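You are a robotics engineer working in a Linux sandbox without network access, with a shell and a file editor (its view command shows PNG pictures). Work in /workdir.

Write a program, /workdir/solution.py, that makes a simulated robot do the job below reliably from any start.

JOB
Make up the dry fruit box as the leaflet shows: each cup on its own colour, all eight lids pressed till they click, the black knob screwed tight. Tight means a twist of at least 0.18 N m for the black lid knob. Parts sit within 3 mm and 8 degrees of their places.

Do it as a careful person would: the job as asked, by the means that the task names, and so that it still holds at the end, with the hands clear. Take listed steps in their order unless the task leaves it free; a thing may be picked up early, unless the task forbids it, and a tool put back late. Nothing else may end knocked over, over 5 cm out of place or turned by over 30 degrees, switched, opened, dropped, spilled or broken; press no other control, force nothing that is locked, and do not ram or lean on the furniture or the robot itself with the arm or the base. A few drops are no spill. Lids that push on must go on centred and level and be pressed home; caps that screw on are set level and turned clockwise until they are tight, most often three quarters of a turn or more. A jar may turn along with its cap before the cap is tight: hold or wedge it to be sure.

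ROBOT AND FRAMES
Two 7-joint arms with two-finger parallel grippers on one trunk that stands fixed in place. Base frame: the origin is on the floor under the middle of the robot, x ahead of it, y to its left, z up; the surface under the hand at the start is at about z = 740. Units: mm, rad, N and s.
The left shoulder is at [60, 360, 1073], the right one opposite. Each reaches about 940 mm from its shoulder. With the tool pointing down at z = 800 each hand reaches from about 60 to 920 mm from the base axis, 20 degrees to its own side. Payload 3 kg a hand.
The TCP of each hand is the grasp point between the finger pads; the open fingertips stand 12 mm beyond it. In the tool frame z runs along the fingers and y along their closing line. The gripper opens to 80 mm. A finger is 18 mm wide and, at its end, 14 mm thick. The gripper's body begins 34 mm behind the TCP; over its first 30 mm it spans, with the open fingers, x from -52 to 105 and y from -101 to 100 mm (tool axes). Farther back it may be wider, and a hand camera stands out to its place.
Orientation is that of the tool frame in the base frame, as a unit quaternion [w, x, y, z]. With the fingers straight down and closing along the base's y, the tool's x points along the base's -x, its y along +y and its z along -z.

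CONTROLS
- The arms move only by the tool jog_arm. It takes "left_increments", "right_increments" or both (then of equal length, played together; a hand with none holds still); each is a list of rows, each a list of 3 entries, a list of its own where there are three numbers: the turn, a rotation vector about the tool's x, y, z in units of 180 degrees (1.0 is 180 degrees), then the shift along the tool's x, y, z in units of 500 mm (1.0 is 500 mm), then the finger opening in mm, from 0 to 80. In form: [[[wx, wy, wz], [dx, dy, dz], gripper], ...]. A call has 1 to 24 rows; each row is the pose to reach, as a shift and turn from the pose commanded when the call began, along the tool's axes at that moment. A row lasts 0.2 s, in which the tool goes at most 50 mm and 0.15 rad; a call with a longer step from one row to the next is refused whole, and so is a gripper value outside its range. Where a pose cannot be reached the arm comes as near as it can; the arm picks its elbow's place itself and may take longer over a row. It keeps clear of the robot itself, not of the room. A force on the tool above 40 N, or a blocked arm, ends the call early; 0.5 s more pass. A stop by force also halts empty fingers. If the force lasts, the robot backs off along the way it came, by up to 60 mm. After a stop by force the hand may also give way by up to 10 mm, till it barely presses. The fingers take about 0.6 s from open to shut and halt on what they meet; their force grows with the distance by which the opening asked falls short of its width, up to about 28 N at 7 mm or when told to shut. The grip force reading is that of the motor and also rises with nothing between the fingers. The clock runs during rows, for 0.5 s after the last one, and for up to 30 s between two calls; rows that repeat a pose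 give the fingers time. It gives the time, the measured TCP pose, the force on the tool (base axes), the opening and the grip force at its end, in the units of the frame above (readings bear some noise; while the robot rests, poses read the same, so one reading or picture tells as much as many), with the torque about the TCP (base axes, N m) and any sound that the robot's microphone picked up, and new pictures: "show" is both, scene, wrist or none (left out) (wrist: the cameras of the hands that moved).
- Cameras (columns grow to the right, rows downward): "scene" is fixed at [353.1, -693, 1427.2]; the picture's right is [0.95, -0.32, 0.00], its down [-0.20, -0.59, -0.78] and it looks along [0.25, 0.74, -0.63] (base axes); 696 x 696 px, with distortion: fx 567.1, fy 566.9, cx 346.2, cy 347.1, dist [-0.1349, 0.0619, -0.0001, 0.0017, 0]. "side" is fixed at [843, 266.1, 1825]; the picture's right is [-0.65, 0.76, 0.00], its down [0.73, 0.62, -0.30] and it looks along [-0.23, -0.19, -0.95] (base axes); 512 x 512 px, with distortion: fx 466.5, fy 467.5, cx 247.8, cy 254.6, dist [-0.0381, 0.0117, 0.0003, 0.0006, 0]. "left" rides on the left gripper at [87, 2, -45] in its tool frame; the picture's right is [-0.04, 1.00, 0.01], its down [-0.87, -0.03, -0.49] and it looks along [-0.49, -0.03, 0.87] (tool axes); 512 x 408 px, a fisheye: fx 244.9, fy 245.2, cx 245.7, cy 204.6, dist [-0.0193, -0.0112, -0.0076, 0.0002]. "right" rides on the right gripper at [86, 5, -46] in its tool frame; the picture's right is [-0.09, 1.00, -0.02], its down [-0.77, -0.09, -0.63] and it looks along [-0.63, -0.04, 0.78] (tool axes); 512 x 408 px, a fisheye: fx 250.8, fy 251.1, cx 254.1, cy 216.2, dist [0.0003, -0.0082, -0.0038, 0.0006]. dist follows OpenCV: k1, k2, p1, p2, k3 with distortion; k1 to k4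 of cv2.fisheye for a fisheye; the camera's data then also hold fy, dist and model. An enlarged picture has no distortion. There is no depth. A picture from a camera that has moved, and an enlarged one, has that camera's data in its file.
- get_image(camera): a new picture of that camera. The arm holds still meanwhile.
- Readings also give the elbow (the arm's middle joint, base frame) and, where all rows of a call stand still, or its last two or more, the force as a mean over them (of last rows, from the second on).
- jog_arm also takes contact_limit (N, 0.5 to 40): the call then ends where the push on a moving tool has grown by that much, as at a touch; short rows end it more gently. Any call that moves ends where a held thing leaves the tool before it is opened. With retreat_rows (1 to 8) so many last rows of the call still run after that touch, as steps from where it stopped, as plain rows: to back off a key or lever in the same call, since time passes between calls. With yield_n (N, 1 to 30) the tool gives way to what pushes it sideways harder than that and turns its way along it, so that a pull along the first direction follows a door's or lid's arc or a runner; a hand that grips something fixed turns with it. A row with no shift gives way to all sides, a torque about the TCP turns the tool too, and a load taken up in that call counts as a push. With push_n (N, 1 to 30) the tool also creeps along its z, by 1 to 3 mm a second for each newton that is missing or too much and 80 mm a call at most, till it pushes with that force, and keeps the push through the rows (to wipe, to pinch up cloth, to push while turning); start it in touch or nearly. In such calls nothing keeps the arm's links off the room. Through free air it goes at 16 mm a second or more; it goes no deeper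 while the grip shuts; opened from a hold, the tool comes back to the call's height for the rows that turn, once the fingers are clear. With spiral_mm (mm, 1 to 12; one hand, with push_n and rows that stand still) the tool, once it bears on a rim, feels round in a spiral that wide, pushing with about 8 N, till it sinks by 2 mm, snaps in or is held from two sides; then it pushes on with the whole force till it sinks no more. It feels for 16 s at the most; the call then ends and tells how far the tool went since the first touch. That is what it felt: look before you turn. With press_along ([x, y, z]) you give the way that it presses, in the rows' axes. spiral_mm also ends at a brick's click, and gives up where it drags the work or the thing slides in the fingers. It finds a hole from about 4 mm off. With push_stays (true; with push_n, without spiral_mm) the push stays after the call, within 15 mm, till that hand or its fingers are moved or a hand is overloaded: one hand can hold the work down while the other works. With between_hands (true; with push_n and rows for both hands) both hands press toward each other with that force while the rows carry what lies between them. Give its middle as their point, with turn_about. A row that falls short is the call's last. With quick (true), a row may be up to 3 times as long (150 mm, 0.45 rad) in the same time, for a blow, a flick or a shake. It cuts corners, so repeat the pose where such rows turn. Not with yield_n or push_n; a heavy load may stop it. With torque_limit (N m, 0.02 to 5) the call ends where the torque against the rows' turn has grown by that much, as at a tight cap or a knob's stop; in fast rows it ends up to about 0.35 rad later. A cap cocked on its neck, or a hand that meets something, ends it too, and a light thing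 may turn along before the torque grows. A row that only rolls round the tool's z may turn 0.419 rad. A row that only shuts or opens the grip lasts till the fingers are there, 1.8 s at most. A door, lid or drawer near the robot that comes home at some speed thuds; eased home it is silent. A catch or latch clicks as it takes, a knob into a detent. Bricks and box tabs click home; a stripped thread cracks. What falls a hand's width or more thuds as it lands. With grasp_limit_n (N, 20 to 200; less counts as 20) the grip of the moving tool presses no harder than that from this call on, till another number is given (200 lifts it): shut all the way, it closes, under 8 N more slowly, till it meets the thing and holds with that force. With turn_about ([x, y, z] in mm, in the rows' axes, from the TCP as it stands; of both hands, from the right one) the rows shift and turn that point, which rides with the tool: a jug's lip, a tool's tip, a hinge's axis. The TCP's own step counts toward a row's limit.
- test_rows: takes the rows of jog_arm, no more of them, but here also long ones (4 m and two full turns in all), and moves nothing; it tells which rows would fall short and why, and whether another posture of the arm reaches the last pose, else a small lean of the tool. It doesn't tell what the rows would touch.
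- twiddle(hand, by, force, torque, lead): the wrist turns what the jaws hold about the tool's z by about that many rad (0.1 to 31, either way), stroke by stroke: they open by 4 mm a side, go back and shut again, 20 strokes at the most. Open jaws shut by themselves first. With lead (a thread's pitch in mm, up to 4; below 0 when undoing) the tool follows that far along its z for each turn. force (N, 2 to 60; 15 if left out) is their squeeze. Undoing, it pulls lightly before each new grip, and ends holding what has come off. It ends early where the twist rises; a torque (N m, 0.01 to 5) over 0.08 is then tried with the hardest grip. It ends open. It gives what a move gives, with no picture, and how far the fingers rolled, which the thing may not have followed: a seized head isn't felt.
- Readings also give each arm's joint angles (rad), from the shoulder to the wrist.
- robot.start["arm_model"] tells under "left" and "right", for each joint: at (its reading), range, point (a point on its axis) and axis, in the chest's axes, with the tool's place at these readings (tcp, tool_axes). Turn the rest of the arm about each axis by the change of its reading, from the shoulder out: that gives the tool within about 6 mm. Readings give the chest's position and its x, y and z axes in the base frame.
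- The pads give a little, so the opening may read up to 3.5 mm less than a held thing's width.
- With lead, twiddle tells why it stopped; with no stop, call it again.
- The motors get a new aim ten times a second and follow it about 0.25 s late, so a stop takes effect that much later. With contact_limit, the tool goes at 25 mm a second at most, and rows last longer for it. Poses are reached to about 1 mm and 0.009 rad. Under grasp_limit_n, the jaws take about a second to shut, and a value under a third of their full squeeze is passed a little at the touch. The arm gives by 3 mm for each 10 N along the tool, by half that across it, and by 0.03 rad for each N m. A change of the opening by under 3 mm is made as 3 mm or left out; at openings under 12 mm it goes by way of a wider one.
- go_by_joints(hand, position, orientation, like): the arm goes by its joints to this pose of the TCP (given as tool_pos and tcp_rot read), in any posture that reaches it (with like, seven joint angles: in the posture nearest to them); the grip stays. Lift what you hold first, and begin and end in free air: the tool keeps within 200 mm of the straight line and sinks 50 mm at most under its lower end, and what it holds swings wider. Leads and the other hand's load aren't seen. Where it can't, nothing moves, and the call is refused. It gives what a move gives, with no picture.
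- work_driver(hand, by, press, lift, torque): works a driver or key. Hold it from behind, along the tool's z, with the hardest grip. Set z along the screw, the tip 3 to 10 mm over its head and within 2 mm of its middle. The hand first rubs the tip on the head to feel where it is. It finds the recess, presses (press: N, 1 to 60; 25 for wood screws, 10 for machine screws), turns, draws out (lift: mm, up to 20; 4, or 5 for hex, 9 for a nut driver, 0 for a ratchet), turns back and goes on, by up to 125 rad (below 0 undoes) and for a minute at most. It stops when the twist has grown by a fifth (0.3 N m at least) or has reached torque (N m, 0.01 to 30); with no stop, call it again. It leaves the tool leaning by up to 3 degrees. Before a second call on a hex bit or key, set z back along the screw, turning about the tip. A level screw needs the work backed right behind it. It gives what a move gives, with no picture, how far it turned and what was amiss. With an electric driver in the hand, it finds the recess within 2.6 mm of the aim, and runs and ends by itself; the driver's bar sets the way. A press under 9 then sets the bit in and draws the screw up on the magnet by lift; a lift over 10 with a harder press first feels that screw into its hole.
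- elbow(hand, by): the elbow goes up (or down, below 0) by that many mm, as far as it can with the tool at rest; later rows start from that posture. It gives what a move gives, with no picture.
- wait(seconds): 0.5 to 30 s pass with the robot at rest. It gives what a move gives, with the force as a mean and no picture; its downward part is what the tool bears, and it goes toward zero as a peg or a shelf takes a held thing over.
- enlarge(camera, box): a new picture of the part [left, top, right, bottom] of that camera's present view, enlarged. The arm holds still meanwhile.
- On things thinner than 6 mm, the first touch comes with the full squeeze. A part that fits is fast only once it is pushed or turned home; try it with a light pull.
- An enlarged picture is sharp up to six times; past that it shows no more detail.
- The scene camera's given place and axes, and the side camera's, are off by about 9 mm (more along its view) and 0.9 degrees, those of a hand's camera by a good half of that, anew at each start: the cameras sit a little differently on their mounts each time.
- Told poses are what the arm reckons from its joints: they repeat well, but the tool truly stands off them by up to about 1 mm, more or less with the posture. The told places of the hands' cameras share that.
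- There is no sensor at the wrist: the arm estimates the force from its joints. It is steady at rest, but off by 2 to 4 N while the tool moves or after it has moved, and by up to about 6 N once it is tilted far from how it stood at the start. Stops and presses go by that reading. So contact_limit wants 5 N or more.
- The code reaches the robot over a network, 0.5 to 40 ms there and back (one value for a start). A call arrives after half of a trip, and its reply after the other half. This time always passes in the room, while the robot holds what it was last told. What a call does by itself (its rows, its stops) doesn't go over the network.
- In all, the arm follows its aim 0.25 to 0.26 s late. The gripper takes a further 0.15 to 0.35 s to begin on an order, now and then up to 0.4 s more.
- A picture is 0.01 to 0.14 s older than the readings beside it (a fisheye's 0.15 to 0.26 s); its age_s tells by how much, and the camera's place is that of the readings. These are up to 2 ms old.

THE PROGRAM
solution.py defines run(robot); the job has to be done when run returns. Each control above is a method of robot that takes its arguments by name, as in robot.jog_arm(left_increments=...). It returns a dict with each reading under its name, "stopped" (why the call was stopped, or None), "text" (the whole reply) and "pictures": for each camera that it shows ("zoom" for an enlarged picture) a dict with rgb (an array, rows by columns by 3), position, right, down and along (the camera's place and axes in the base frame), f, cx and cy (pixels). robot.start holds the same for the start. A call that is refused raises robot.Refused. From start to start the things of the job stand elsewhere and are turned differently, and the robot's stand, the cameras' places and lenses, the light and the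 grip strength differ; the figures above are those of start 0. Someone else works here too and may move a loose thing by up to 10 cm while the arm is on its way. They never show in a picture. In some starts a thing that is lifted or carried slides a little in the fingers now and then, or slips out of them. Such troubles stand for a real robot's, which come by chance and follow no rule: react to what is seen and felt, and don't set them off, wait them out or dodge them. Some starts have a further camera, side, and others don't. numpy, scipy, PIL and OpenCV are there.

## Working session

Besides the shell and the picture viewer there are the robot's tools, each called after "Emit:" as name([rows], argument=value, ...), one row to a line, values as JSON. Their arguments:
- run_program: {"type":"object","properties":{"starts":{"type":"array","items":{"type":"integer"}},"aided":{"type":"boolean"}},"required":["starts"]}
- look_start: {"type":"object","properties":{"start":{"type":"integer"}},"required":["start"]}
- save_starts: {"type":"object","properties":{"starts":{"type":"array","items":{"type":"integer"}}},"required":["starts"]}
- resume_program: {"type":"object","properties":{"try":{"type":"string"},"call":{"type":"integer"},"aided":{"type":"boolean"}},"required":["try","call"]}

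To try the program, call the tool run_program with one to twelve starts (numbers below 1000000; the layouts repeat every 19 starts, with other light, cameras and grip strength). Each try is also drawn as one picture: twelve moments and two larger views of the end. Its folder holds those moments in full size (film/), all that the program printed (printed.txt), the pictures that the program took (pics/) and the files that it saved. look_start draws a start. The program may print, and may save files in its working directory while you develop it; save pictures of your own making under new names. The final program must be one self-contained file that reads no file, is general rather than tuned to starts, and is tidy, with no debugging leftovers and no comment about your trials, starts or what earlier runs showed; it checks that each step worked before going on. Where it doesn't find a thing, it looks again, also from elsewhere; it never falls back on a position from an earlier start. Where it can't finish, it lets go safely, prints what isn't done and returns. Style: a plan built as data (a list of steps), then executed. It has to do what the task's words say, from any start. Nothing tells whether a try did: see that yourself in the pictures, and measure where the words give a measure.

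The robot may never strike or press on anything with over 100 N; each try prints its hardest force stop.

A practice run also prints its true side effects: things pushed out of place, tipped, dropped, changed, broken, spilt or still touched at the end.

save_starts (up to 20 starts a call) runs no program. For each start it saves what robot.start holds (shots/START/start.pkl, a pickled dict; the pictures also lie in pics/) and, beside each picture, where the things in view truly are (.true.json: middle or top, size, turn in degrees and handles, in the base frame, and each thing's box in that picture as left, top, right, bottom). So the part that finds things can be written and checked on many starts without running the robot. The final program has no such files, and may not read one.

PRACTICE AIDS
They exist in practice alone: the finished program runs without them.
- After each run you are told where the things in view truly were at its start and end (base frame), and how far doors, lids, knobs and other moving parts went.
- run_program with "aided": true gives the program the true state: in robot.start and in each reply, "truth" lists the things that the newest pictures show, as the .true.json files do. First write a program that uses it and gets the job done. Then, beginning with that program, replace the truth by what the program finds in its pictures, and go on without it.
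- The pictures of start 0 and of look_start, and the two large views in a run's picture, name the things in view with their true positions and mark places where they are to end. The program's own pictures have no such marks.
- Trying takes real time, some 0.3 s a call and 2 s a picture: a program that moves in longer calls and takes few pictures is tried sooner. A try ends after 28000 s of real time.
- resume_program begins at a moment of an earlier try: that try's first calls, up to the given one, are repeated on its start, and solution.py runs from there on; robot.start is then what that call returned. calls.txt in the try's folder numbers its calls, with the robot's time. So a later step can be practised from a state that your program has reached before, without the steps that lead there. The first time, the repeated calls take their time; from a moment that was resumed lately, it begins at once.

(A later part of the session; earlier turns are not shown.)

View /tmp/s.png

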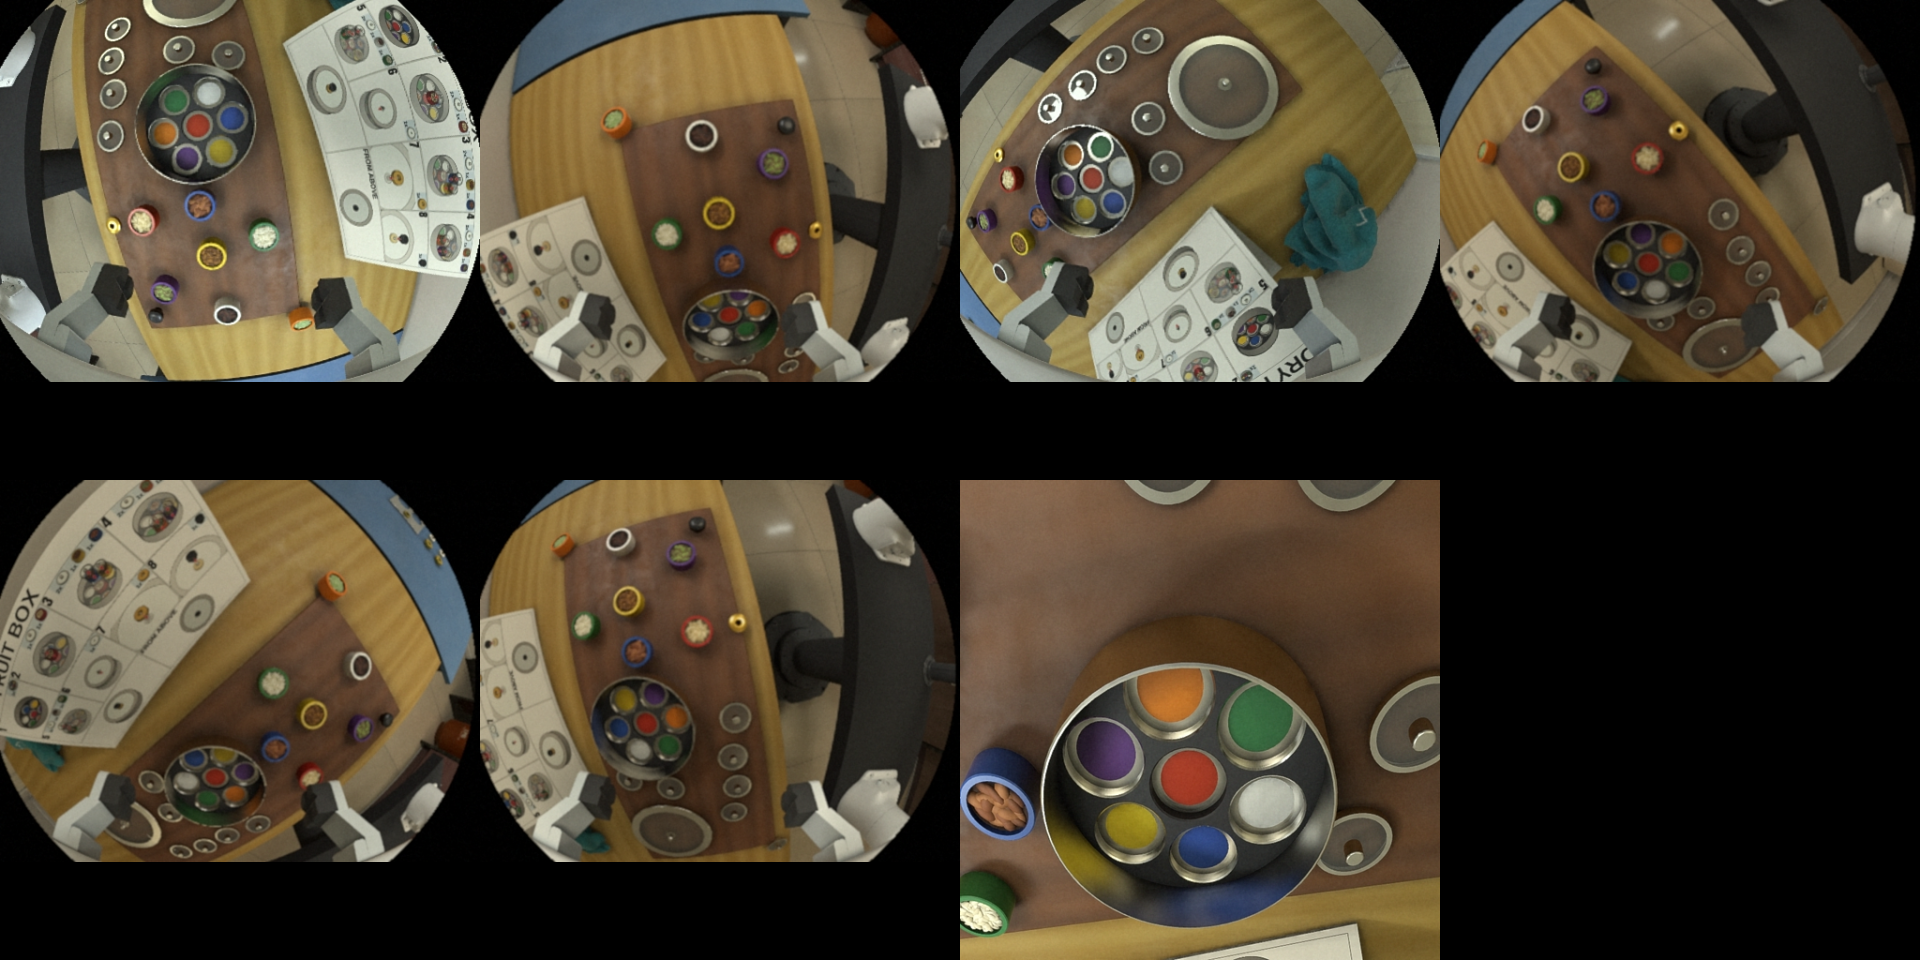

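View /tmp/e.png

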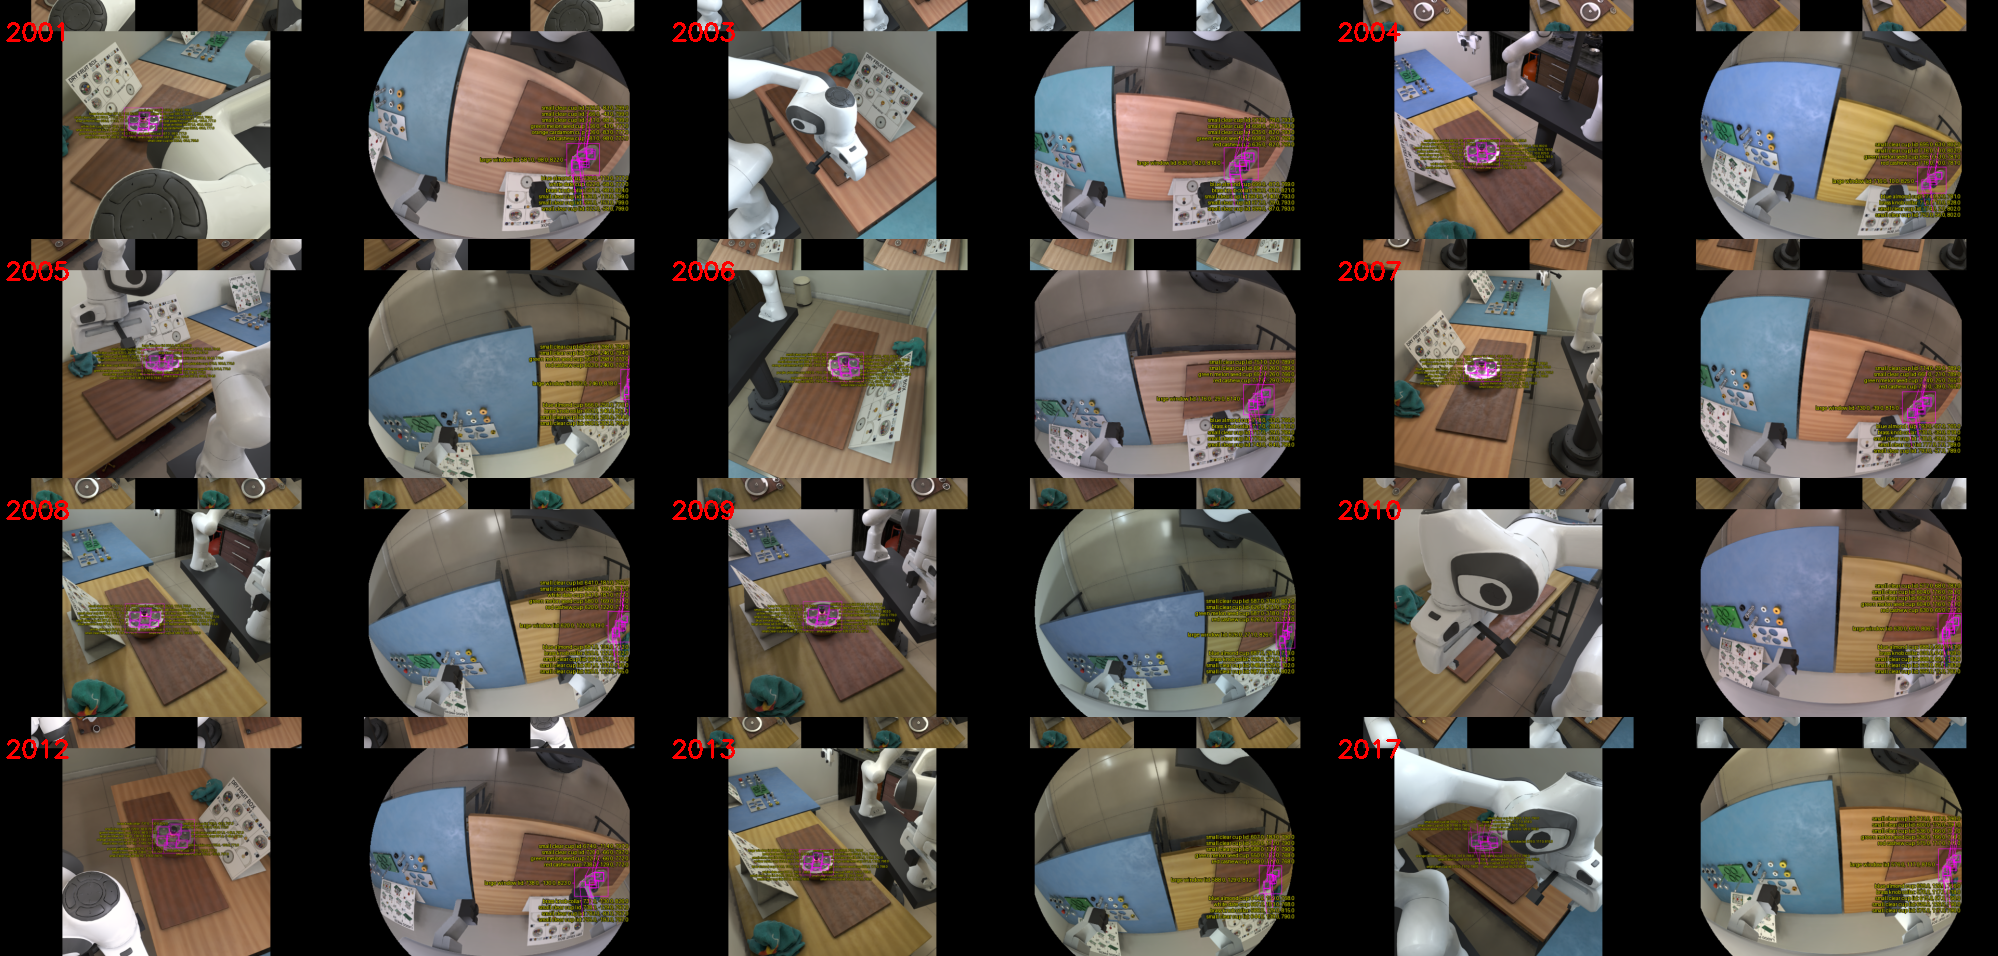

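```bash
cd /workdir; ls; ls runs | tail -15; cmp solution.py dev/final_026.py && echo same; grep -n "def find_box" -A70 src/f_bench.py
```

```text
dev
pics
runs
shots
solution.py
src
start0
025_start149
025_start150
025_start151
026_start2001
026_start2003
026_start2004
026_start2005
026_start2006
026_start2007
026_start2008
026_start2009
026_start2010
026_start2012
026_start2013
026_start2017
same
168:    def find_box(self):
169-        for x, y in ((640, 90), (640, -150), (620, 300), (480, 0), (780, 0)):
170-            target = np.array([x, y, self.board])
171-            score, middles, colours = spot_seats(self.look_down(target, 400, None), target, 330)
172-            print('box score', score)  #dev
173-            if score > 4.5:
174-                break
175-        else:
176-            raise Trouble("the box is not to be seen")
177-        self.seat_colours = colours
178-        x, y, _ = middles[1] - middles[4]
179-        guess = Thing("box", Shape(box_shape([None] * 7).rings[1:], mouth=(BOX_RADIUS - 3, BOX_RIM)),
180-                      pose(middles.mean(0), rot(UP * np.arctan2(y, x))), 1.)
181-        self.box = guess
182-        sights = {arm: self.circle_box(arm) for arm in self.arms}
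183-        slack = leeway(20, 15, turn=.2 * UP, scale=.08, mount=1)
184-        fits = [fit(guess, views, slack, (5, 4, 3, 2, 1.5, 1), marks) for views, marks in sights.values()]
185-        print([(f.foot.round(1), round(f.scale, 4), round(f.match, 2)) for f in fits])  #dev
186-        if min(box.match for box in fits) < .5:
187-            raise Trouble("the pictures of the box do not agree")
188-        scale, z = np.mean([(box.scale, box.foot[2]) for box in fits], 0)
189-        for box, (views, _) in zip(fits, sights.values()):
190-            agreed = replace(box, T=at_height(box.T, z), scale=scale)
191-            self.box = fit(agreed, views, leeway(5, turn=.05 * UP, mount=1), (4, 3, 2, 1, 1))
192-            print(self.box.foot, self.box.match, views[0].arm.mount_error[:3, 3])  #dev
193-        self.board, self.frame = z - BOX_FLOOR * scale, self.box.T
194-
195-    def track_box(self, view, others=()):
196-        """Measures the box anew, with what it holds by now; tells whether it was seen."""
197-        box = self.filled_box
198-        others = [replace(box, T=T) for T in (*others, *(box.T @ pose(0, rot(UP * yaw)) for yaw in (-.1, -.05, .05, .1)))]
199-        seen = settle(box, view, leeway(10, 1.5, turn=.1 * UP), others)
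200-        print('track box', (seen.foot - box.foot).round(1), round(np.degrees(bearing(seen.T[:, 0]) - bearing(box.T[:, 0])), 1), round(seen.match, 2))  #dev
201-        if seen.match > .5 and abs(seen.foot[2] - BOX_FLOOR - self.board) < 5:
202-            self.box = seen
203-        return self.box is seen
204-
205-    def refind_box(self):
206-        """Looks for the box from above, where it is no longer seen at its place."""
207-        for offset in ([0, 0, 0], [-60, 90, 0], [-60, -90, 0]):
208-            view = self.look_down(self.box.point(BOX_RIM) + offset, 340, 200)
209-            rgb, points, seen = view.plan(self.box.point(BOX_RIM), 260, 2.)
210-            score = ring_score(rgb, seen, [(81 if self.covered else BOX_RADIUS) * self.scale / 2])
211-            peaks = score == cv2.dilate(score, np.ones((11, 11)))
212-            middles = points[peaks][np.argsort(-score[peaks])[:4]] - UP * BOX_RIM * self.scale
213-            yaws = np.linspace(-.5, .5, 21)
214-            if self.track_box(view, [pose(foot, self.box.T[:3, :3] @ rot(UP * yaw)) for foot in middles for yaw in yaws]):
215-                self.track_box(view)
216-                return
217-        raise Trouble("the box is not to be seen")
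218-
219-    def circle_box(self, arm):
220-        """Pictures of the box from poses as unlike as can be, which tell how the camera is mounted."""
221-        centre = self.box.foot
222-        poses = list(self.viewpoints(arm, centre, (205, 270, 370), (0, .28, .55), (.15, .6)))
223-        if len(poses) < 6:
224-            raise Trouble("an arm cannot look into the box")
225-        traits = np.array([[*T[:3, 0], *3 * T[:3, 2], norm((T @ arm.mount)[:3, 3] - centre) / 80] for T in poses])
226-        chosen = [int(traits[:, -1].argmin())]
227-        while len(chosen) < 6:
228-            chosen.append(int(np.linalg.norm(traits[:, None] - traits[chosen], axis=-1).min(1).argmax()))
229-        views, marks = [], []
230-        for T in sorted((poses[i] for i in chosen), key=lambda T: -arm.posture(T)[1]):
231-            self.use(arm).move(T, rest=1)
232-            view = arm.look(centre + UP * 15, 115)
233-            score, middles, colours = spot_seats(view, centre, 150)
234-            print('cal', round(score, 1), round(norm(view.T[:3, 3] - centre)))  #dev
235-            if score > 4:
236-                seats = SEATS[[self.seat_colours.index(colour) for colour in colours]]
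237-                views.append(view)
238-                marks += [(view, seats, view.project(middles), np.tile(normal, (7, 1))) for normal in np.eye(2)]
```

```bash
cd /workdir; grep -n "def spot_seats" -A70 src/*.py; for d in runs/026_*; do ls $d/pics/*zoom*.png | tail -1; done
```

```text
src/f_bench.py:3:def spot_seats(view, centre, half):
src/f_bench.py-4-    """Finds the ring of coloured seats: a score of up to 7, each seat's middle, and its colour."""
src/f_bench.py-5-    step = 3.
src/f_bench.py-6-    rgb, points, seen = view.plan(centre, half, step)
src/f_bench.py-7-    tints = likeness(rgb) * seen
src/f_bench.py-8-    discs = np.array([cv2.blur(tint, (11, 11)) for tint in tints])
src/f_bench.py-9-    best = (-1.,)
src/f_bench.py-10-    for yaw in np.linspace(-np.pi / 6, np.pi / 6, 12, endpoint=False):
src/f_bench.py-11-        cells = np.round(SEATS @ rot(UP * yaw).T / step).astype(int)
src/f_bench.py-12-        under = np.array([np.roll(discs, (-j, -i), (1, 2)) for i, j, _ in cells])
src/f_bench.py-13-        score = np.minimum(under.max(0).sum(0), under.max(1).sum(0))
src/f_bench.py-14-        j, i = np.unravel_index(score.argmax(), score.shape)
src/f_bench.py-15-        if score[j, i] > best[0]:
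src/f_bench.py-16-            best = score[j, i], points[j, i] + cells * step, under[:, :, j, i]
src/f_bench.py-17-    score, middles, table = best
src/f_bench.py-18-    colours = linear_sum_assignment(-table)[1]
src/f_bench.py-19-    for middle, colour in zip(middles, colours):
src/f_bench.py-20-        for _ in range(3):
src/f_bench.py-21-            weights = tints[colour] ** 2 * (np.linalg.norm(points - middle, axis=-1) < 27)
src/f_bench.py-22-            middle += np.tensordot(weights, points - middle, 2) / (weights.sum() + 1e-3)
src/f_bench.py-23-    return score, middles, [COLOURS[colour] for colour in colours]
src/f_bench.py-24-
src/f_bench.py-25-
src/f_bench.py-26-def disc_mean(image, radius):
src/f_bench.py-27-    size = 2 * int(round(radius)) + 1
src/f_bench.py-28-    kernel = cv2.getStructuringElement(cv2.MORPH_ELLIPSE, (size, size)).astype(np.float32)
src/f_bench.py-29-    return cv2.filter2D(np.asarray(image, np.float32), -1, kernel / kernel.sum())
src/f_bench.py-30-
src/f_bench.py-31-
src/f_bench.py-32-def blackness(rgb):
src/f_bench.py-33-    return np.clip((26 - np.ptp(rgb, axis=-1)) / 14, 0, 1) * np.clip((125 - rgb.max(-1)) / 50, 0, 1)
src/f_bench.py-34-
src/f_bench.py-35-
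src/f_bench.py-36-def ring_score(rgb, seen, radii):
src/f_bench.py-37-    """For each pixel, the share of the rings round it (radii in pixels) on which an edge lies."""
src/f_bench.py-38-    dy, dx = np.gradient(rgb, axis=(0, 1))
src/f_bench.py-39-    power = (dx ** 2 + dy ** 2).sum(-1) + 1e-6
src/f_bench.py-40-    score = np.zeros(seen.shape, np.float32)
src/f_bench.py-41-    angles = turns(32)[:16]
src/f_bench.py-42-    for angle in angles:
src/f_bench.py-43-        c, s = np.cos(angle), np.sin(angle)
src/f_bench.py-44-        along = ((c * dx + s * dy) ** 2).sum(-1)
src/f_bench.py-45-        edge = cv2.dilate((seen * (along / power) ** 4 * along / (along + 25)).astype(np.float32), np.ones((2, 2)))
src/f_bench.py-46-        for radius in (*radii, *-np.array(radii)):
src/f_bench.py-47-            score += np.roll(edge, (round(radius * s), round(radius * c)), (0, 1))
src/f_bench.py-48-    return score / (2 * len(radii) * len(angles))
src/f_bench.py-49-
src/f_bench.py-50-
src/f_bench.py-51-def tint_round(thing, view, radius, height):
src/f_bench.py-52-    ring = radius * heading(turns(40)) + UP * height
src/f_bench.py-53-    return np.median(sample(view.smooth, view.project(carried(thing.T, ring * thing.scale))[None])[0], 0)
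src/f_bench.py-54-
src/f_bench.py-55-
src/f_bench.py-56-def tint_of(thing, view):
src/f_bench.py-57-    """The colour of the thing's upper side."""
src/f_bench.py-58-    if thing.kind == "knob":
src/f_bench.py-59-        return tint_round(thing, view, 9, 23)
src/f_bench.py-60-    if thing.fallen:
src/f_bench.py-61-        lying = np.sin(thing.tilt)
src/f_bench.py-62-        return tint_round(thing.moved(UP * girth(thing) * lying), view, 5, 17 * lying)
src/f_bench.py-63-    return tint_round(thing, view, *np.mean(thing.shape.rings[:2], 0)[2:])
src/f_bench.py-64-
src/f_bench.py-65-
src/f_bench.py-66-def right_way_round(cup, view):
src/f_bench.py-67-    """A fallen cup has the same outline either way round, but its bottom is plain and its top is not."""
src/f_bench.py-68-    facing = cup if cup.axis @ (view.T[:3, 3] - cup.point(17)) > 0 else cup.tumbled_to(-cup.axis)
src/f_bench.py-69-    rim, inside = (tint_round(facing, view, radius, 33.5) for radius in (23.5, 14))
src/f_bench.py-70-    print('    mouth', round(norm(rim - inside) / norm(rim), 2), round(facing.axis @ unit(view.T[:3, 3] - facing.hub), 2))  #dev
src/f_bench.py-71-    return facing if norm(rim - inside) > .2 * norm(rim) else facing.tumbled_to(-facing.axis)
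src/f_bench.py-72-
src/f_bench.py-73-
runs/026_start2001/pics/501_zoom.png
runs/026_start2003/pics/441_zoom.png
runs/026_start2004/pics/454_zoom.png
runs/026_start2005/pics/441_zoom.png
runs/026_start2006/pics/446_zoom.png
runs/026_start2007/pics/459_zoom.png
runs/026_start2008/pics/437_zoom.png
runs/026_start2009/pics/435_zoom.png
runs/026_start2010/pics/446_zoom.png
runs/026_start2012/pics/711_zoom.png
runs/026_start2013/pics/496_zoom.png
runs/026_start2017/pics/522_zoom.png
```

```bash
cd /workdir; python3 - <<'EOF'
import glob,cv2,numpy as np
ims=[]
for d in sorted(glob.glob('runs/026_*')):
    f=sorted(glob.glob(d+'/pics/*zoom*.png'))[-1]
    im=cv2.resize(cv2.imread(f),(400,400))
    cv2.putText(im,d[-4:],(5,20),0,.7,(255,255,255),2)
    ims.append(im)
cv2.imwrite('/tmp/k.png',np.vstack([np.hstack(ims[i:i+4]) for i in (0,4,8)]))
EOF
grep -n "def likeness" -B12 -A25 src/*.py; cat runs/026_start2013/printed.txt; head -40 runs/026_start2013/calls.txt
```

```text
src/c_view.py-17-def hsv(rgb):
src/c_view.py-18-    """Hue in degrees, saturation and value from 0 to 1."""
src/c_view.py-19-    rgb = np.asarray(rgb, np.float32)
src/c_view.py-20-    return np.moveaxis(cv2.cvtColor(rgb.reshape(-1, 1, 3) / 255, cv2.COLOR_RGB2HSV).reshape(rgb.shape), -1, 0)
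src/c_view.py-21-
src/c_view.py-22-
src/c_view.py-23-def hue_gap(hue, colour):
src/c_view.py-24-    """How far a hue lies from a colour's, in widths of that colour's band."""
src/c_view.py-25-    middle, width = HUES[colour]
src/c_view.py-26-    return ((hue - middle + 180) % 360 - 180) / width
src/c_view.py-27-
src/c_view.py-28-
src/c_view.py:29:def likeness(rgb):
src/c_view.py-30-    """How well the pixels match each of COLOURS, from 0 to 1."""
src/c_view.py-31-    hue, saturation, value = hsv(rgb)
src/c_view.py-32-    vivid = np.clip((saturation - .25) / .2, 0, 1) * np.clip(value / .1, 0, 1)
src/c_view.py-33-    tints = [vivid * np.exp(-hue_gap(hue, colour) ** 2) for colour in HUES]
src/c_view.py-34-    return np.array(tints + [np.clip((.4 - saturation) / .2, 0, 1) * np.clip((value - .25) / .3, 0, 1)], np.float32)
src/c_view.py-35-
src/c_view.py-36-
src/c_view.py-37-class View:
src/c_view.py-38-    """A picture from a hand camera, with that camera's place."""
src/c_view.py-39-
src/c_view.py-40-    def __init__(self, picture, arm, told=None):
src/c_view.py-41-        self.arm, self.rgb = arm, picture["rgb"]
src/c_view.py-42-        self.told = told_pose(picture) if told is None else told
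src/c_view.py-43-        self.focal = np.array([picture["f"], picture.get("fy", picture["f"])])
src/c_view.py-44-        self.middle = np.array([picture["cx"], picture["cy"]])
src/c_view.py-45-        self.fisheye = picture["dist"] if picture.get("model") == "fisheye" else None
src/c_view.py-46-        self.smooth = cv2.GaussianBlur(self.rgb.astype(np.float32), (0, 0), .9)
src/c_view.py-47-        grain = np.median(np.linalg.norm(np.diff(self.smooth[::4], axis=1), axis=-1))
src/c_view.py-48-        self.faintest = max(2.5, 3.5 * grain)
src/c_view.py-49-        self.opening = arm.width
src/c_view.py-50-        self.screens = ()   # things that hide what is behind them
src/c_view.py-51-
src/c_view.py-52-    def past(self, *screens):
src/c_view.py-53-        view = copy(self)
src/c_view.py-54-        view.screens = screens
finding the box: the box is not to be seen
finding the box: the box is not to be seen
orange cup: the right hand did not get to where it was sent: stopped in row 11 (right hand): the held thing left the tool; the commanded pose is now the measured one
knob: twist 0.30 N m
The box is made up.
1 2.8 s jog_arm
2 6.7 s jog_arm
3 6.7 s get_image
4 11.3 s jog_arm
5 15.2 s jog_arm
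6 15.3 s get_image
7 19.1 s jog_arm
8 22.8 s jog_arm
9 22.8 s get_image
10 26.4 s jog_arm
11 30.3 s jog_arm
12 30.3 s get_image
13 34.5 s jog_arm
14 34.6 s get_image
15 39.9 s jog_arm
16 44.6 s jog_arm
17 44.7 s get_image
18 49.2 s jog_arm
19 53.3 s jog_arm
20 53.4 s get_image
21 58.0 s jog_arm
22 60.9 s jog_arm
23 60.9 s get_image
24 63.7 s jog_arm
25 68.4 s jog_arm
26 68.5 s get_image
27 71.7 s jog_arm
28 71.7 s get_image
29 77.7 s jog_arm
30 82.5 s jog_arm
31 82.5 s get_image
32 87.1 s jog_arm
33 91.1 s jog_arm
34 91.1 s get_image
35 95.1 s jog_arm
36 98.8 s jog_arm
37 98.8 s get_image
38 101.8 s jog_arm
39 106.5 s jog_arm
40 106.5 s get_image
```

View /tmp/k.png

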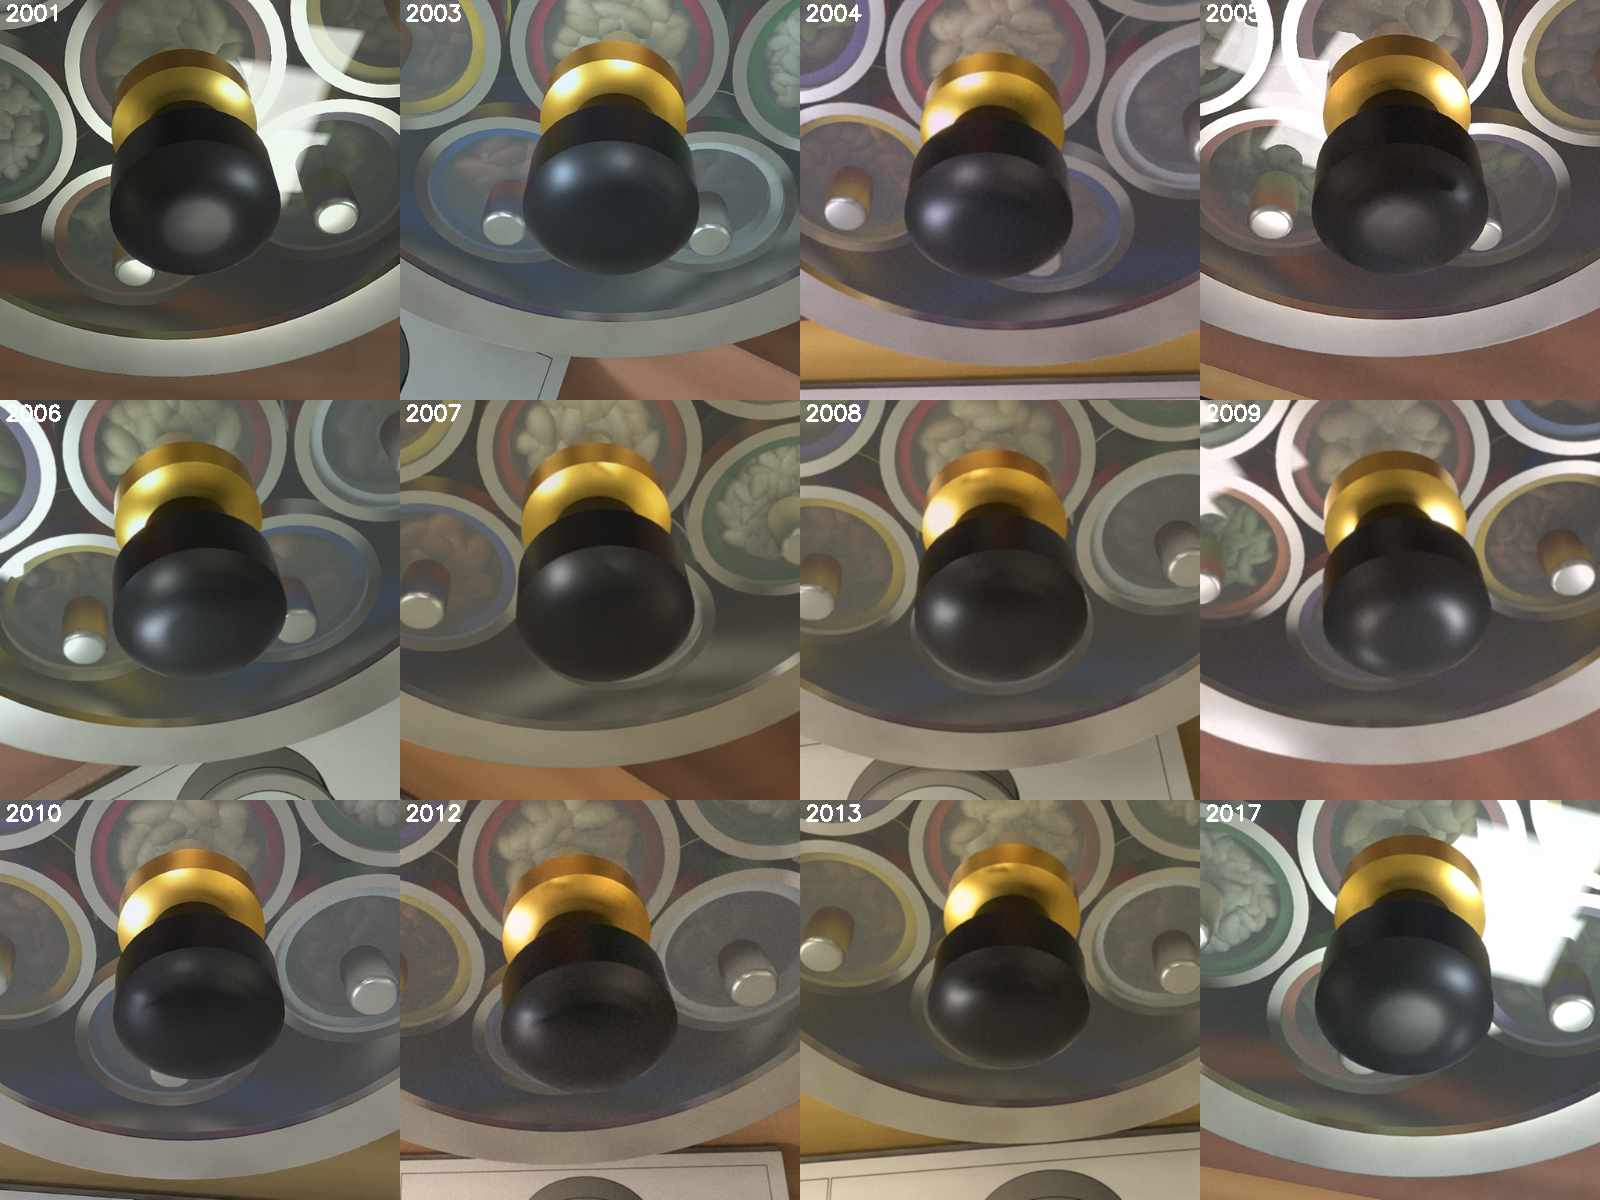

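```bash
cd /workdir; ls dev; cat src/c_view.py; grep -n "HUES" src/a_*.py; grep -n "def look_down" -A25 src/*.py; ls runs/026_start2013/pics | head -40; cat runs/026_start2013/pics/004_left.json
```

```text
a.png
b.png
base0.py
box0.pkl
build.sh
builds
c1.py
c2.py
c3.py
ed.py
ends.py
exp1.py
exp2.py
final_026.py
g1.py
g10.py
g11.py
g2.py
g3.py
g4.py
g5.py
g6.py
g7.py
g8.py
g9.py
k1.py
k2.py
k3.py
k4.py
k5.py
k6.py
knob
knob2
l1.py
lay
lint.py
load.py
o1.txt
o2.txt
odd.py
plan.py
rec.py
resume.py
sheet.py
side0.png
side1.png
side2.png
survey.py
t1.py
t10.py
t11.py
t12.py
t13.py
t14.py
t2.py
t3.py
t4.py
t5.py
t6.py
t7.py
t8.py
t9.py
tab.py
vis0.py
w1.py
w2.py
w3.py
# ---------------------------------------------------------------- pictures

HUES = {"red": (358, 14), "orange": (22, 13), "yellow": (47, 15), "green": (132, 28), "blue": (216, 28), "purple": (270, 28)}
COLOURS = (*HUES, "white")


def told_pose(picture):
    axes = np.column_stack([picture["right"], picture["down"], picture["along"]])
    return pose(picture["position"], Rotation.from_matrix(axes).as_matrix())


def sample(image, uv):
    uv = np.asarray(uv, np.float32)
    return cv2.remap(image, uv[..., 0], uv[..., 1], cv2.INTER_LINEAR, borderMode=cv2.BORDER_REPLICATE)


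def hsv(rgb):
    """Hue in degrees, saturation and value from 0 to 1."""
    rgb = np.asarray(rgb, np.float32)
    return np.moveaxis(cv2.cvtColor(rgb.reshape(-1, 1, 3) / 255, cv2.COLOR_RGB2HSV).reshape(rgb.shape), -1, 0)


def hue_gap(hue, colour):
    """How far a hue lies from a colour's, in widths of that colour's band."""
    middle, width = HUES[colour]
    return ((hue - middle + 180) % 360 - 180) / width


def likeness(rgb):
    """How well the pixels match each of COLOURS, from 0 to 1."""
    hue, saturation, value = hsv(rgb)
    vivid = np.clip((saturation - .25) / .2, 0, 1) * np.clip(value / .1, 0, 1)
    tints = [vivid * np.exp(-hue_gap(hue, colour) ** 2) for colour in HUES]
    return np.array(tints + [np.clip((.4 - saturation) / .2, 0, 1) * np.clip((value - .25) / .3, 0, 1)], np.float32)


class View:
    """A picture from a hand camera, with that camera's place."""

    def __init__(self, picture, arm, told=None):
        self.arm, self.rgb = arm, picture["rgb"]
        self.told = told_pose(picture) if told is None else told
        self.focal = np.array([picture["f"], picture.get("fy", picture["f"])])
        self.middle = np.array([picture["cx"], picture["cy"]])
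        self.fisheye = picture["dist"] if picture.get("model") == "fisheye" else None
        self.smooth = cv2.GaussianBlur(self.rgb.astype(np.float32), (0, 0), .9)
        grain = np.median(np.linalg.norm(np.diff(self.smooth[::4], axis=1), axis=-1))
        self.faintest = max(2.5, 3.5 * grain)
        self.opening = arm.width
        self.screens = ()   # things that hide what is behind them

    def past(self, *screens):
        view = copy(self)
        view.screens = screens
        return view

    @property
    def T(self):
        return self.told @ self.arm.mount_error

    def project(self, points, T=None):
        T = self.T if T is None else T
        local = (np.asarray(points, float) - T[:3, 3]) @ T[:3, :3]
        if self.fisheye is None:
            scale = 1 / np.maximum(local[..., 2], 1.)
        else:
            radius = np.hypot(local[..., 0], local[..., 1]) + 1e-9
            angle = np.minimum(np.arctan2(radius, local[..., 2]), 1.4)
            scale = angle * np.polyval([*self.fisheye[::-1], 1], angle ** 2) / radius
        return local[..., :2] * scale[..., None] * self.focal + self.middle

    def holds(self, uv, margin=3):
        inside = ((uv > margin) & (uv < np.array(self.rgb.shape[1::-1]) - 1 - margin)).all(-1)
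        if self.fisheye is not None:
            inside &= np.linalg.norm((uv - self.middle) / self.focal, axis=-1) < 1.
        return inside

    def behind_fingers(self, points):
        to_tool = self.arm.mount @ np.linalg.inv(self.told)
        eye = carried(to_tool, self.T[:3, 3])
        rays = carried(to_tool, points) - eye
        hidden = np.zeros(points.shape[:-1], bool)
        for x in (-10., 0., 10.):
            share = (x - eye[0]) / np.minimum(rays[..., 0], -1e-6)
            _, y, z = np.moveaxis(eye + rays * share[..., None], -1, 0)
            out = np.abs(y) - self.opening / 2
            hidden |= (share < 1) & (z < TIP + 1) & (out > -1) & (out < 17 + np.clip(-z, 0, 15))
        return hidden

    def plan(self, centre, half, step):
        """The picture laid on the level plane through centre: colours, points, and which are seen."""
        offsets = np.arange(-half, half + step, step)
        x, y = np.meshgrid(offsets, offsets)
        points = centre + np.stack([x, y, 0 * x], -1)
        uv = self.project(points)
        return sample(self.smooth, uv), points, self.holds(uv)


src/f_bench.py:156:    def look_down(self, target, height, radius=165.):
src/f_bench.py-157-        """An enlarged picture of a place from as straight above it as an arm can get."""
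src/f_bench.py-158-        for slant, arm in itertools.product((0., .2, .4, .6), self.nearest_arms(target)):
src/f_bench.py-159-            poses = list(self.viewpoints(arm, target, [height], [slant]))
src/f_bench.py-160-            if poses:
src/f_bench.py-161-                goal = min(poses, key=lambda T: arm.strain(T) + .2 * abs(arm.posture(T)[1] - arm.roll))
src/f_bench.py-162-                self.use(arm).move(at_height(arm.aim, max(arm.aim[2, 3], self.board + 150)), goal, opening=WIDE, rest=1)
src/f_bench.py-163-                return arm.look(target, radius) if radius else arm.look()
src/f_bench.py-164-        raise Trouble("no arm can look at a place that it has to see")
src/f_bench.py-165-
src/f_bench.py-166-    # -- the box and the cameras
src/f_bench.py-167-
src/f_bench.py-168-    def find_box(self):
src/f_bench.py-169-        for x, y in ((640, 90), (640, -150), (620, 300), (480, 0), (780, 0)):
src/f_bench.py-170-            target = np.array([x, y, self.board])
src/f_bench.py-171-            score, middles, colours = spot_seats(self.look_down(target, 400, None), target, 330)
src/f_bench.py-172-            print('box score', score)  #dev
src/f_bench.py-173-            if score > 4.5:
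src/f_bench.py-174-                break
src/f_bench.py-175-        else:
src/f_bench.py-176-            raise Trouble("the box is not to be seen")
src/f_bench.py-177-        self.seat_colours = colours
src/f_bench.py-178-        x, y, _ = middles[1] - middles[4]
src/f_bench.py-179-        guess = Thing("box", Shape(box_shape([None] * 7).rings[1:], mouth=(BOX_RADIUS - 3, BOX_RIM)),
src/f_bench.py-180-                      pose(middles.mean(0), rot(UP * np.arctan2(y, x))), 1.)
src/f_bench.py-181-        self.box = guess
000_left.json
000_left.png
000_right.json
000_right.png
000_scene.json
000_scene.png
000_side.json
000_side.png
004_left.json
004_left.png
008_right.json
008_right.png
012_left.json
012_left.png
016_right.json
016_right.png
018_right.json
018_right.png
022_left.json
022_left.png
026_right.json
026_right.png
030_left.json
030_left.png
034_right.json
034_right.png
037_right.json
037_right.png
041_left.json
041_left.png
045_right.json
045_right.png
049_left.json
049_left.png
053_right.json
053_right.png
057_zoom.json
057_zoom.png
060_zoom.json
060_zoom.png
{"position": [640.4, 90.2, 1154.5], "right": [0.9985, 0.0441, -0.0319], "down": [0.0491, -0.9818, 0.1833], "along": [-0.0232, -0.1845, -0.9826], "f": 261.5, "cx": 240.6, "cy": 205.7, "fy": 261.9, "dist": [-0.0005, -0.0295, -0.0074, -0.0], "model": "fisheye", "age_s": 0.231}
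```

```bash
cd /workdir; grep -h "box score" runs/0*/printed.txt | awk '{printf "%.2f ", $3}'; echo; for d in runs/019* runs/020* runs/023* runs/025*; do echo -n "$d: "; grep -h "box score" $d/printed.txt | awk '{printf "%.2f ", $3}'; echo -n " | "; grep -h "^cal " $d/printed.txt | awk '{printf "%.1f ", $2}'; echo; done; df -h . | tail -1
```

```text
6.20 6.31 4.90 4.90 5.85 4.73 6.19 5.81 6.33 5.48 5.96 6.30 6.33 5.44 5.95 6.30 6.38 4.42 4.85 4.68 5.08 5.03 5.18 5.67 5.88 6.18 6.44 5.34 5.39 5.81 5.33 6.17 5.31 5.91 4.77 5.41 6.20 5.11 6.41 5.77 4.98 6.24 5.27 4.83 4.78 5.97 6.03 5.40 5.33 6.04 5.98 5.15 4.43 4.46 2.22 5.19 5.10 5.04 6.13 5.31 6.03 6.37 4.74 5.45 4.51 5.44 5.35 5.09 5.76 5.77 
runs/019_start101: 5.31  | 5.7 5.3 5.6 6.0 5.8 5.9 5.4 5.2 5.2 5.2 4.8 4.8 
runs/019_start107: 5.91  | 6.4 6.3 6.3 6.2 6.4 5.6 6.3 6.3 6.1 6.2 6.2 5.7 
runs/019_start112: 4.77  | 5.7 5.7 6.2 5.9 6.2 5.5 6.1 6.3 6.2 5.7 5.5 5.9 
runs/019_start98: 5.41  | 5.9 5.6 5.5 5.7 5.0 5.4 5.4 5.9 5.8 5.8 5.5 5.3 
runs/020_start114: 6.20  | 6.0 6.2 5.9 5.8 6.2 6.0 6.3 6.4 6.3 6.2 5.9 6.2 
runs/020_start115: 5.11  | 5.3 5.1 5.5 4.9 5.1 4.6 4.8 5.0 4.9 4.2 4.7 5.0 
runs/020_start116: 6.41  | 6.2 5.6 5.6 5.7 6.1 5.8 6.1 6.0 6.1 6.0 6.1 5.9 
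runs/020_start117: 5.77  | 5.4 5.4 5.4 5.5 5.2 5.4 5.0 5.6 5.9 5.2 5.6 5.0 
runs/020_start118: 4.98  | 5.3 5.3 5.0 4.9 5.4 4.9 5.7 6.0 6.0 6.3 6.2 5.5 
runs/020_start119: 6.24  | 6.5 6.4 6.5 6.0 6.4 6.3 6.2 6.0 6.1 6.0 5.8 5.6 
runs/020_start120: 5.27  | 5.5 5.6 5.6 5.6 5.1 5.2 5.6 5.5 5.5 5.4 5.7 5.5 
runs/020_start121: 4.83  | 5.5 5.8 5.5 5.5 5.5 4.9 5.6 5.6 5.8 5.4 4.9 5.5 
runs/023_start122: 4.78  | 5.6 5.4 5.3 5.3 5.5 5.1 5.5 6.1 6.0 6.1 5.5 5.7 
runs/023_start123: 5.97  | 5.9 5.3 5.4 5.5 4.7 5.2 5.5 5.6 5.5 5.3 5.1 5.4 
runs/023_start124: 6.03  | 6.5 6.7 6.5 6.6 6.5 6.2 6.6 6.6 6.6 6.5 6.5 6.5 
runs/023_start125: 5.40  | 6.1 6.1 6.2 6.0 6.0 5.4 5.7 5.7 5.5 5.8 5.6 5.2 
runs/023_start126: 5.33  | 6.3 6.5 6.4 6.2 6.4 6.5 6.3 6.5 6.5 6.5 6.4 6.3 
runs/023_start127: 6.04  | 6.2 6.3 6.2 6.2 5.8 6.3 6.1 6.1 6.3 6.1 5.5 6.1 
runs/023_start128: 5.98  | 6.3 5.7 6.1 6.2 5.7 5.1 6.0 5.9 6.0 5.9 5.9 5.7 
runs/023_start129: 5.15  | 5.1 4.9 5.4 4.5 4.6 5.0 5.6 5.6 4.8 5.0 4.9 4.7 
runs/023_start130: 4.43 4.46 2.22 5.19  | 5.2 5.2 5.4 5.4 4.9 5.2 4.8 4.7 4.9 4.6 5.1 4.6 
runs/023_start131: 5.10  | 6.4 6.1 5.9 6.0 5.8 6.2 5.7 6.2 6.1 6.2 6.0 5.7 
runs/023_start132: 5.04  | 5.5 5.0 5.5 5.5 5.1 4.4 5.3 5.3 5.4 5.1 4.6 5.1 
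runs/025_start133: 6.13  | 5.8 5.8 5.3 5.3 5.4 5.5 6.1 6.1 6.0 5.8 5.7 6.0 
runs/025_start134: 5.31  | 5.6 5.3 5.4 5.6 4.9 5.1 5.3 5.5 5.3 4.8 5.2 5.0 
runs/025_start135: 6.03  | 5.7 6.1 6.2 5.8 6.0 6.3 5.9 6.3 6.2 6.2 6.1 6.3 
runs/025_start136: 6.37  | 6.6 6.6 6.6 6.5 6.6 6.5 6.4 6.6 6.5 6.5 6.4 6.5 
runs/025_start137: 4.74  | 4.9 5.1 4.9 4.9 5.0 4.7 5.0 4.5 5.1 4.6 4.5 4.3 
runs/025_start138: 5.45  | 5.9 5.6 5.8 5.9 5.5 5.1 5.6 5.6 5.9 5.1 5.3 5.5 
runs/025_start139: 4.51  | 5.9 5.8 5.5 5.7 5.6 5.9 6.5 5.9 6.0 6.3 5.9 5.9 
runs/025_start140: 5.44  | 5.4 5.7 5.7 5.3 5.4 5.7 5.3 5.6 5.5 5.4 5.0 5.6 
runs/025_start145: 5.35  | 6.2 6.2 6.0 6.0 5.6 5.5 6.0 6.1 5.9 6.0 6.0 5.6 
runs/025_start149: 5.09  | 5.9 5.7 6.1 5.3 6.1 5.9 5.1 5.6 5.8 5.4 5.7 5.3 
runs/025_start150: 5.76  | 6.4 6.4 6.3 6.3 6.2 6.1 6.5 6.3 6.4 6.3 6.4 6.4 
runs/025_start151: 5.77  | 6.0 6.2 5.9 5.6 5.9 5.5 5.3 5.5 5.3 5.5 4.8 5.5 
/dev/vda        252G  8.9G   73G  11% /
```

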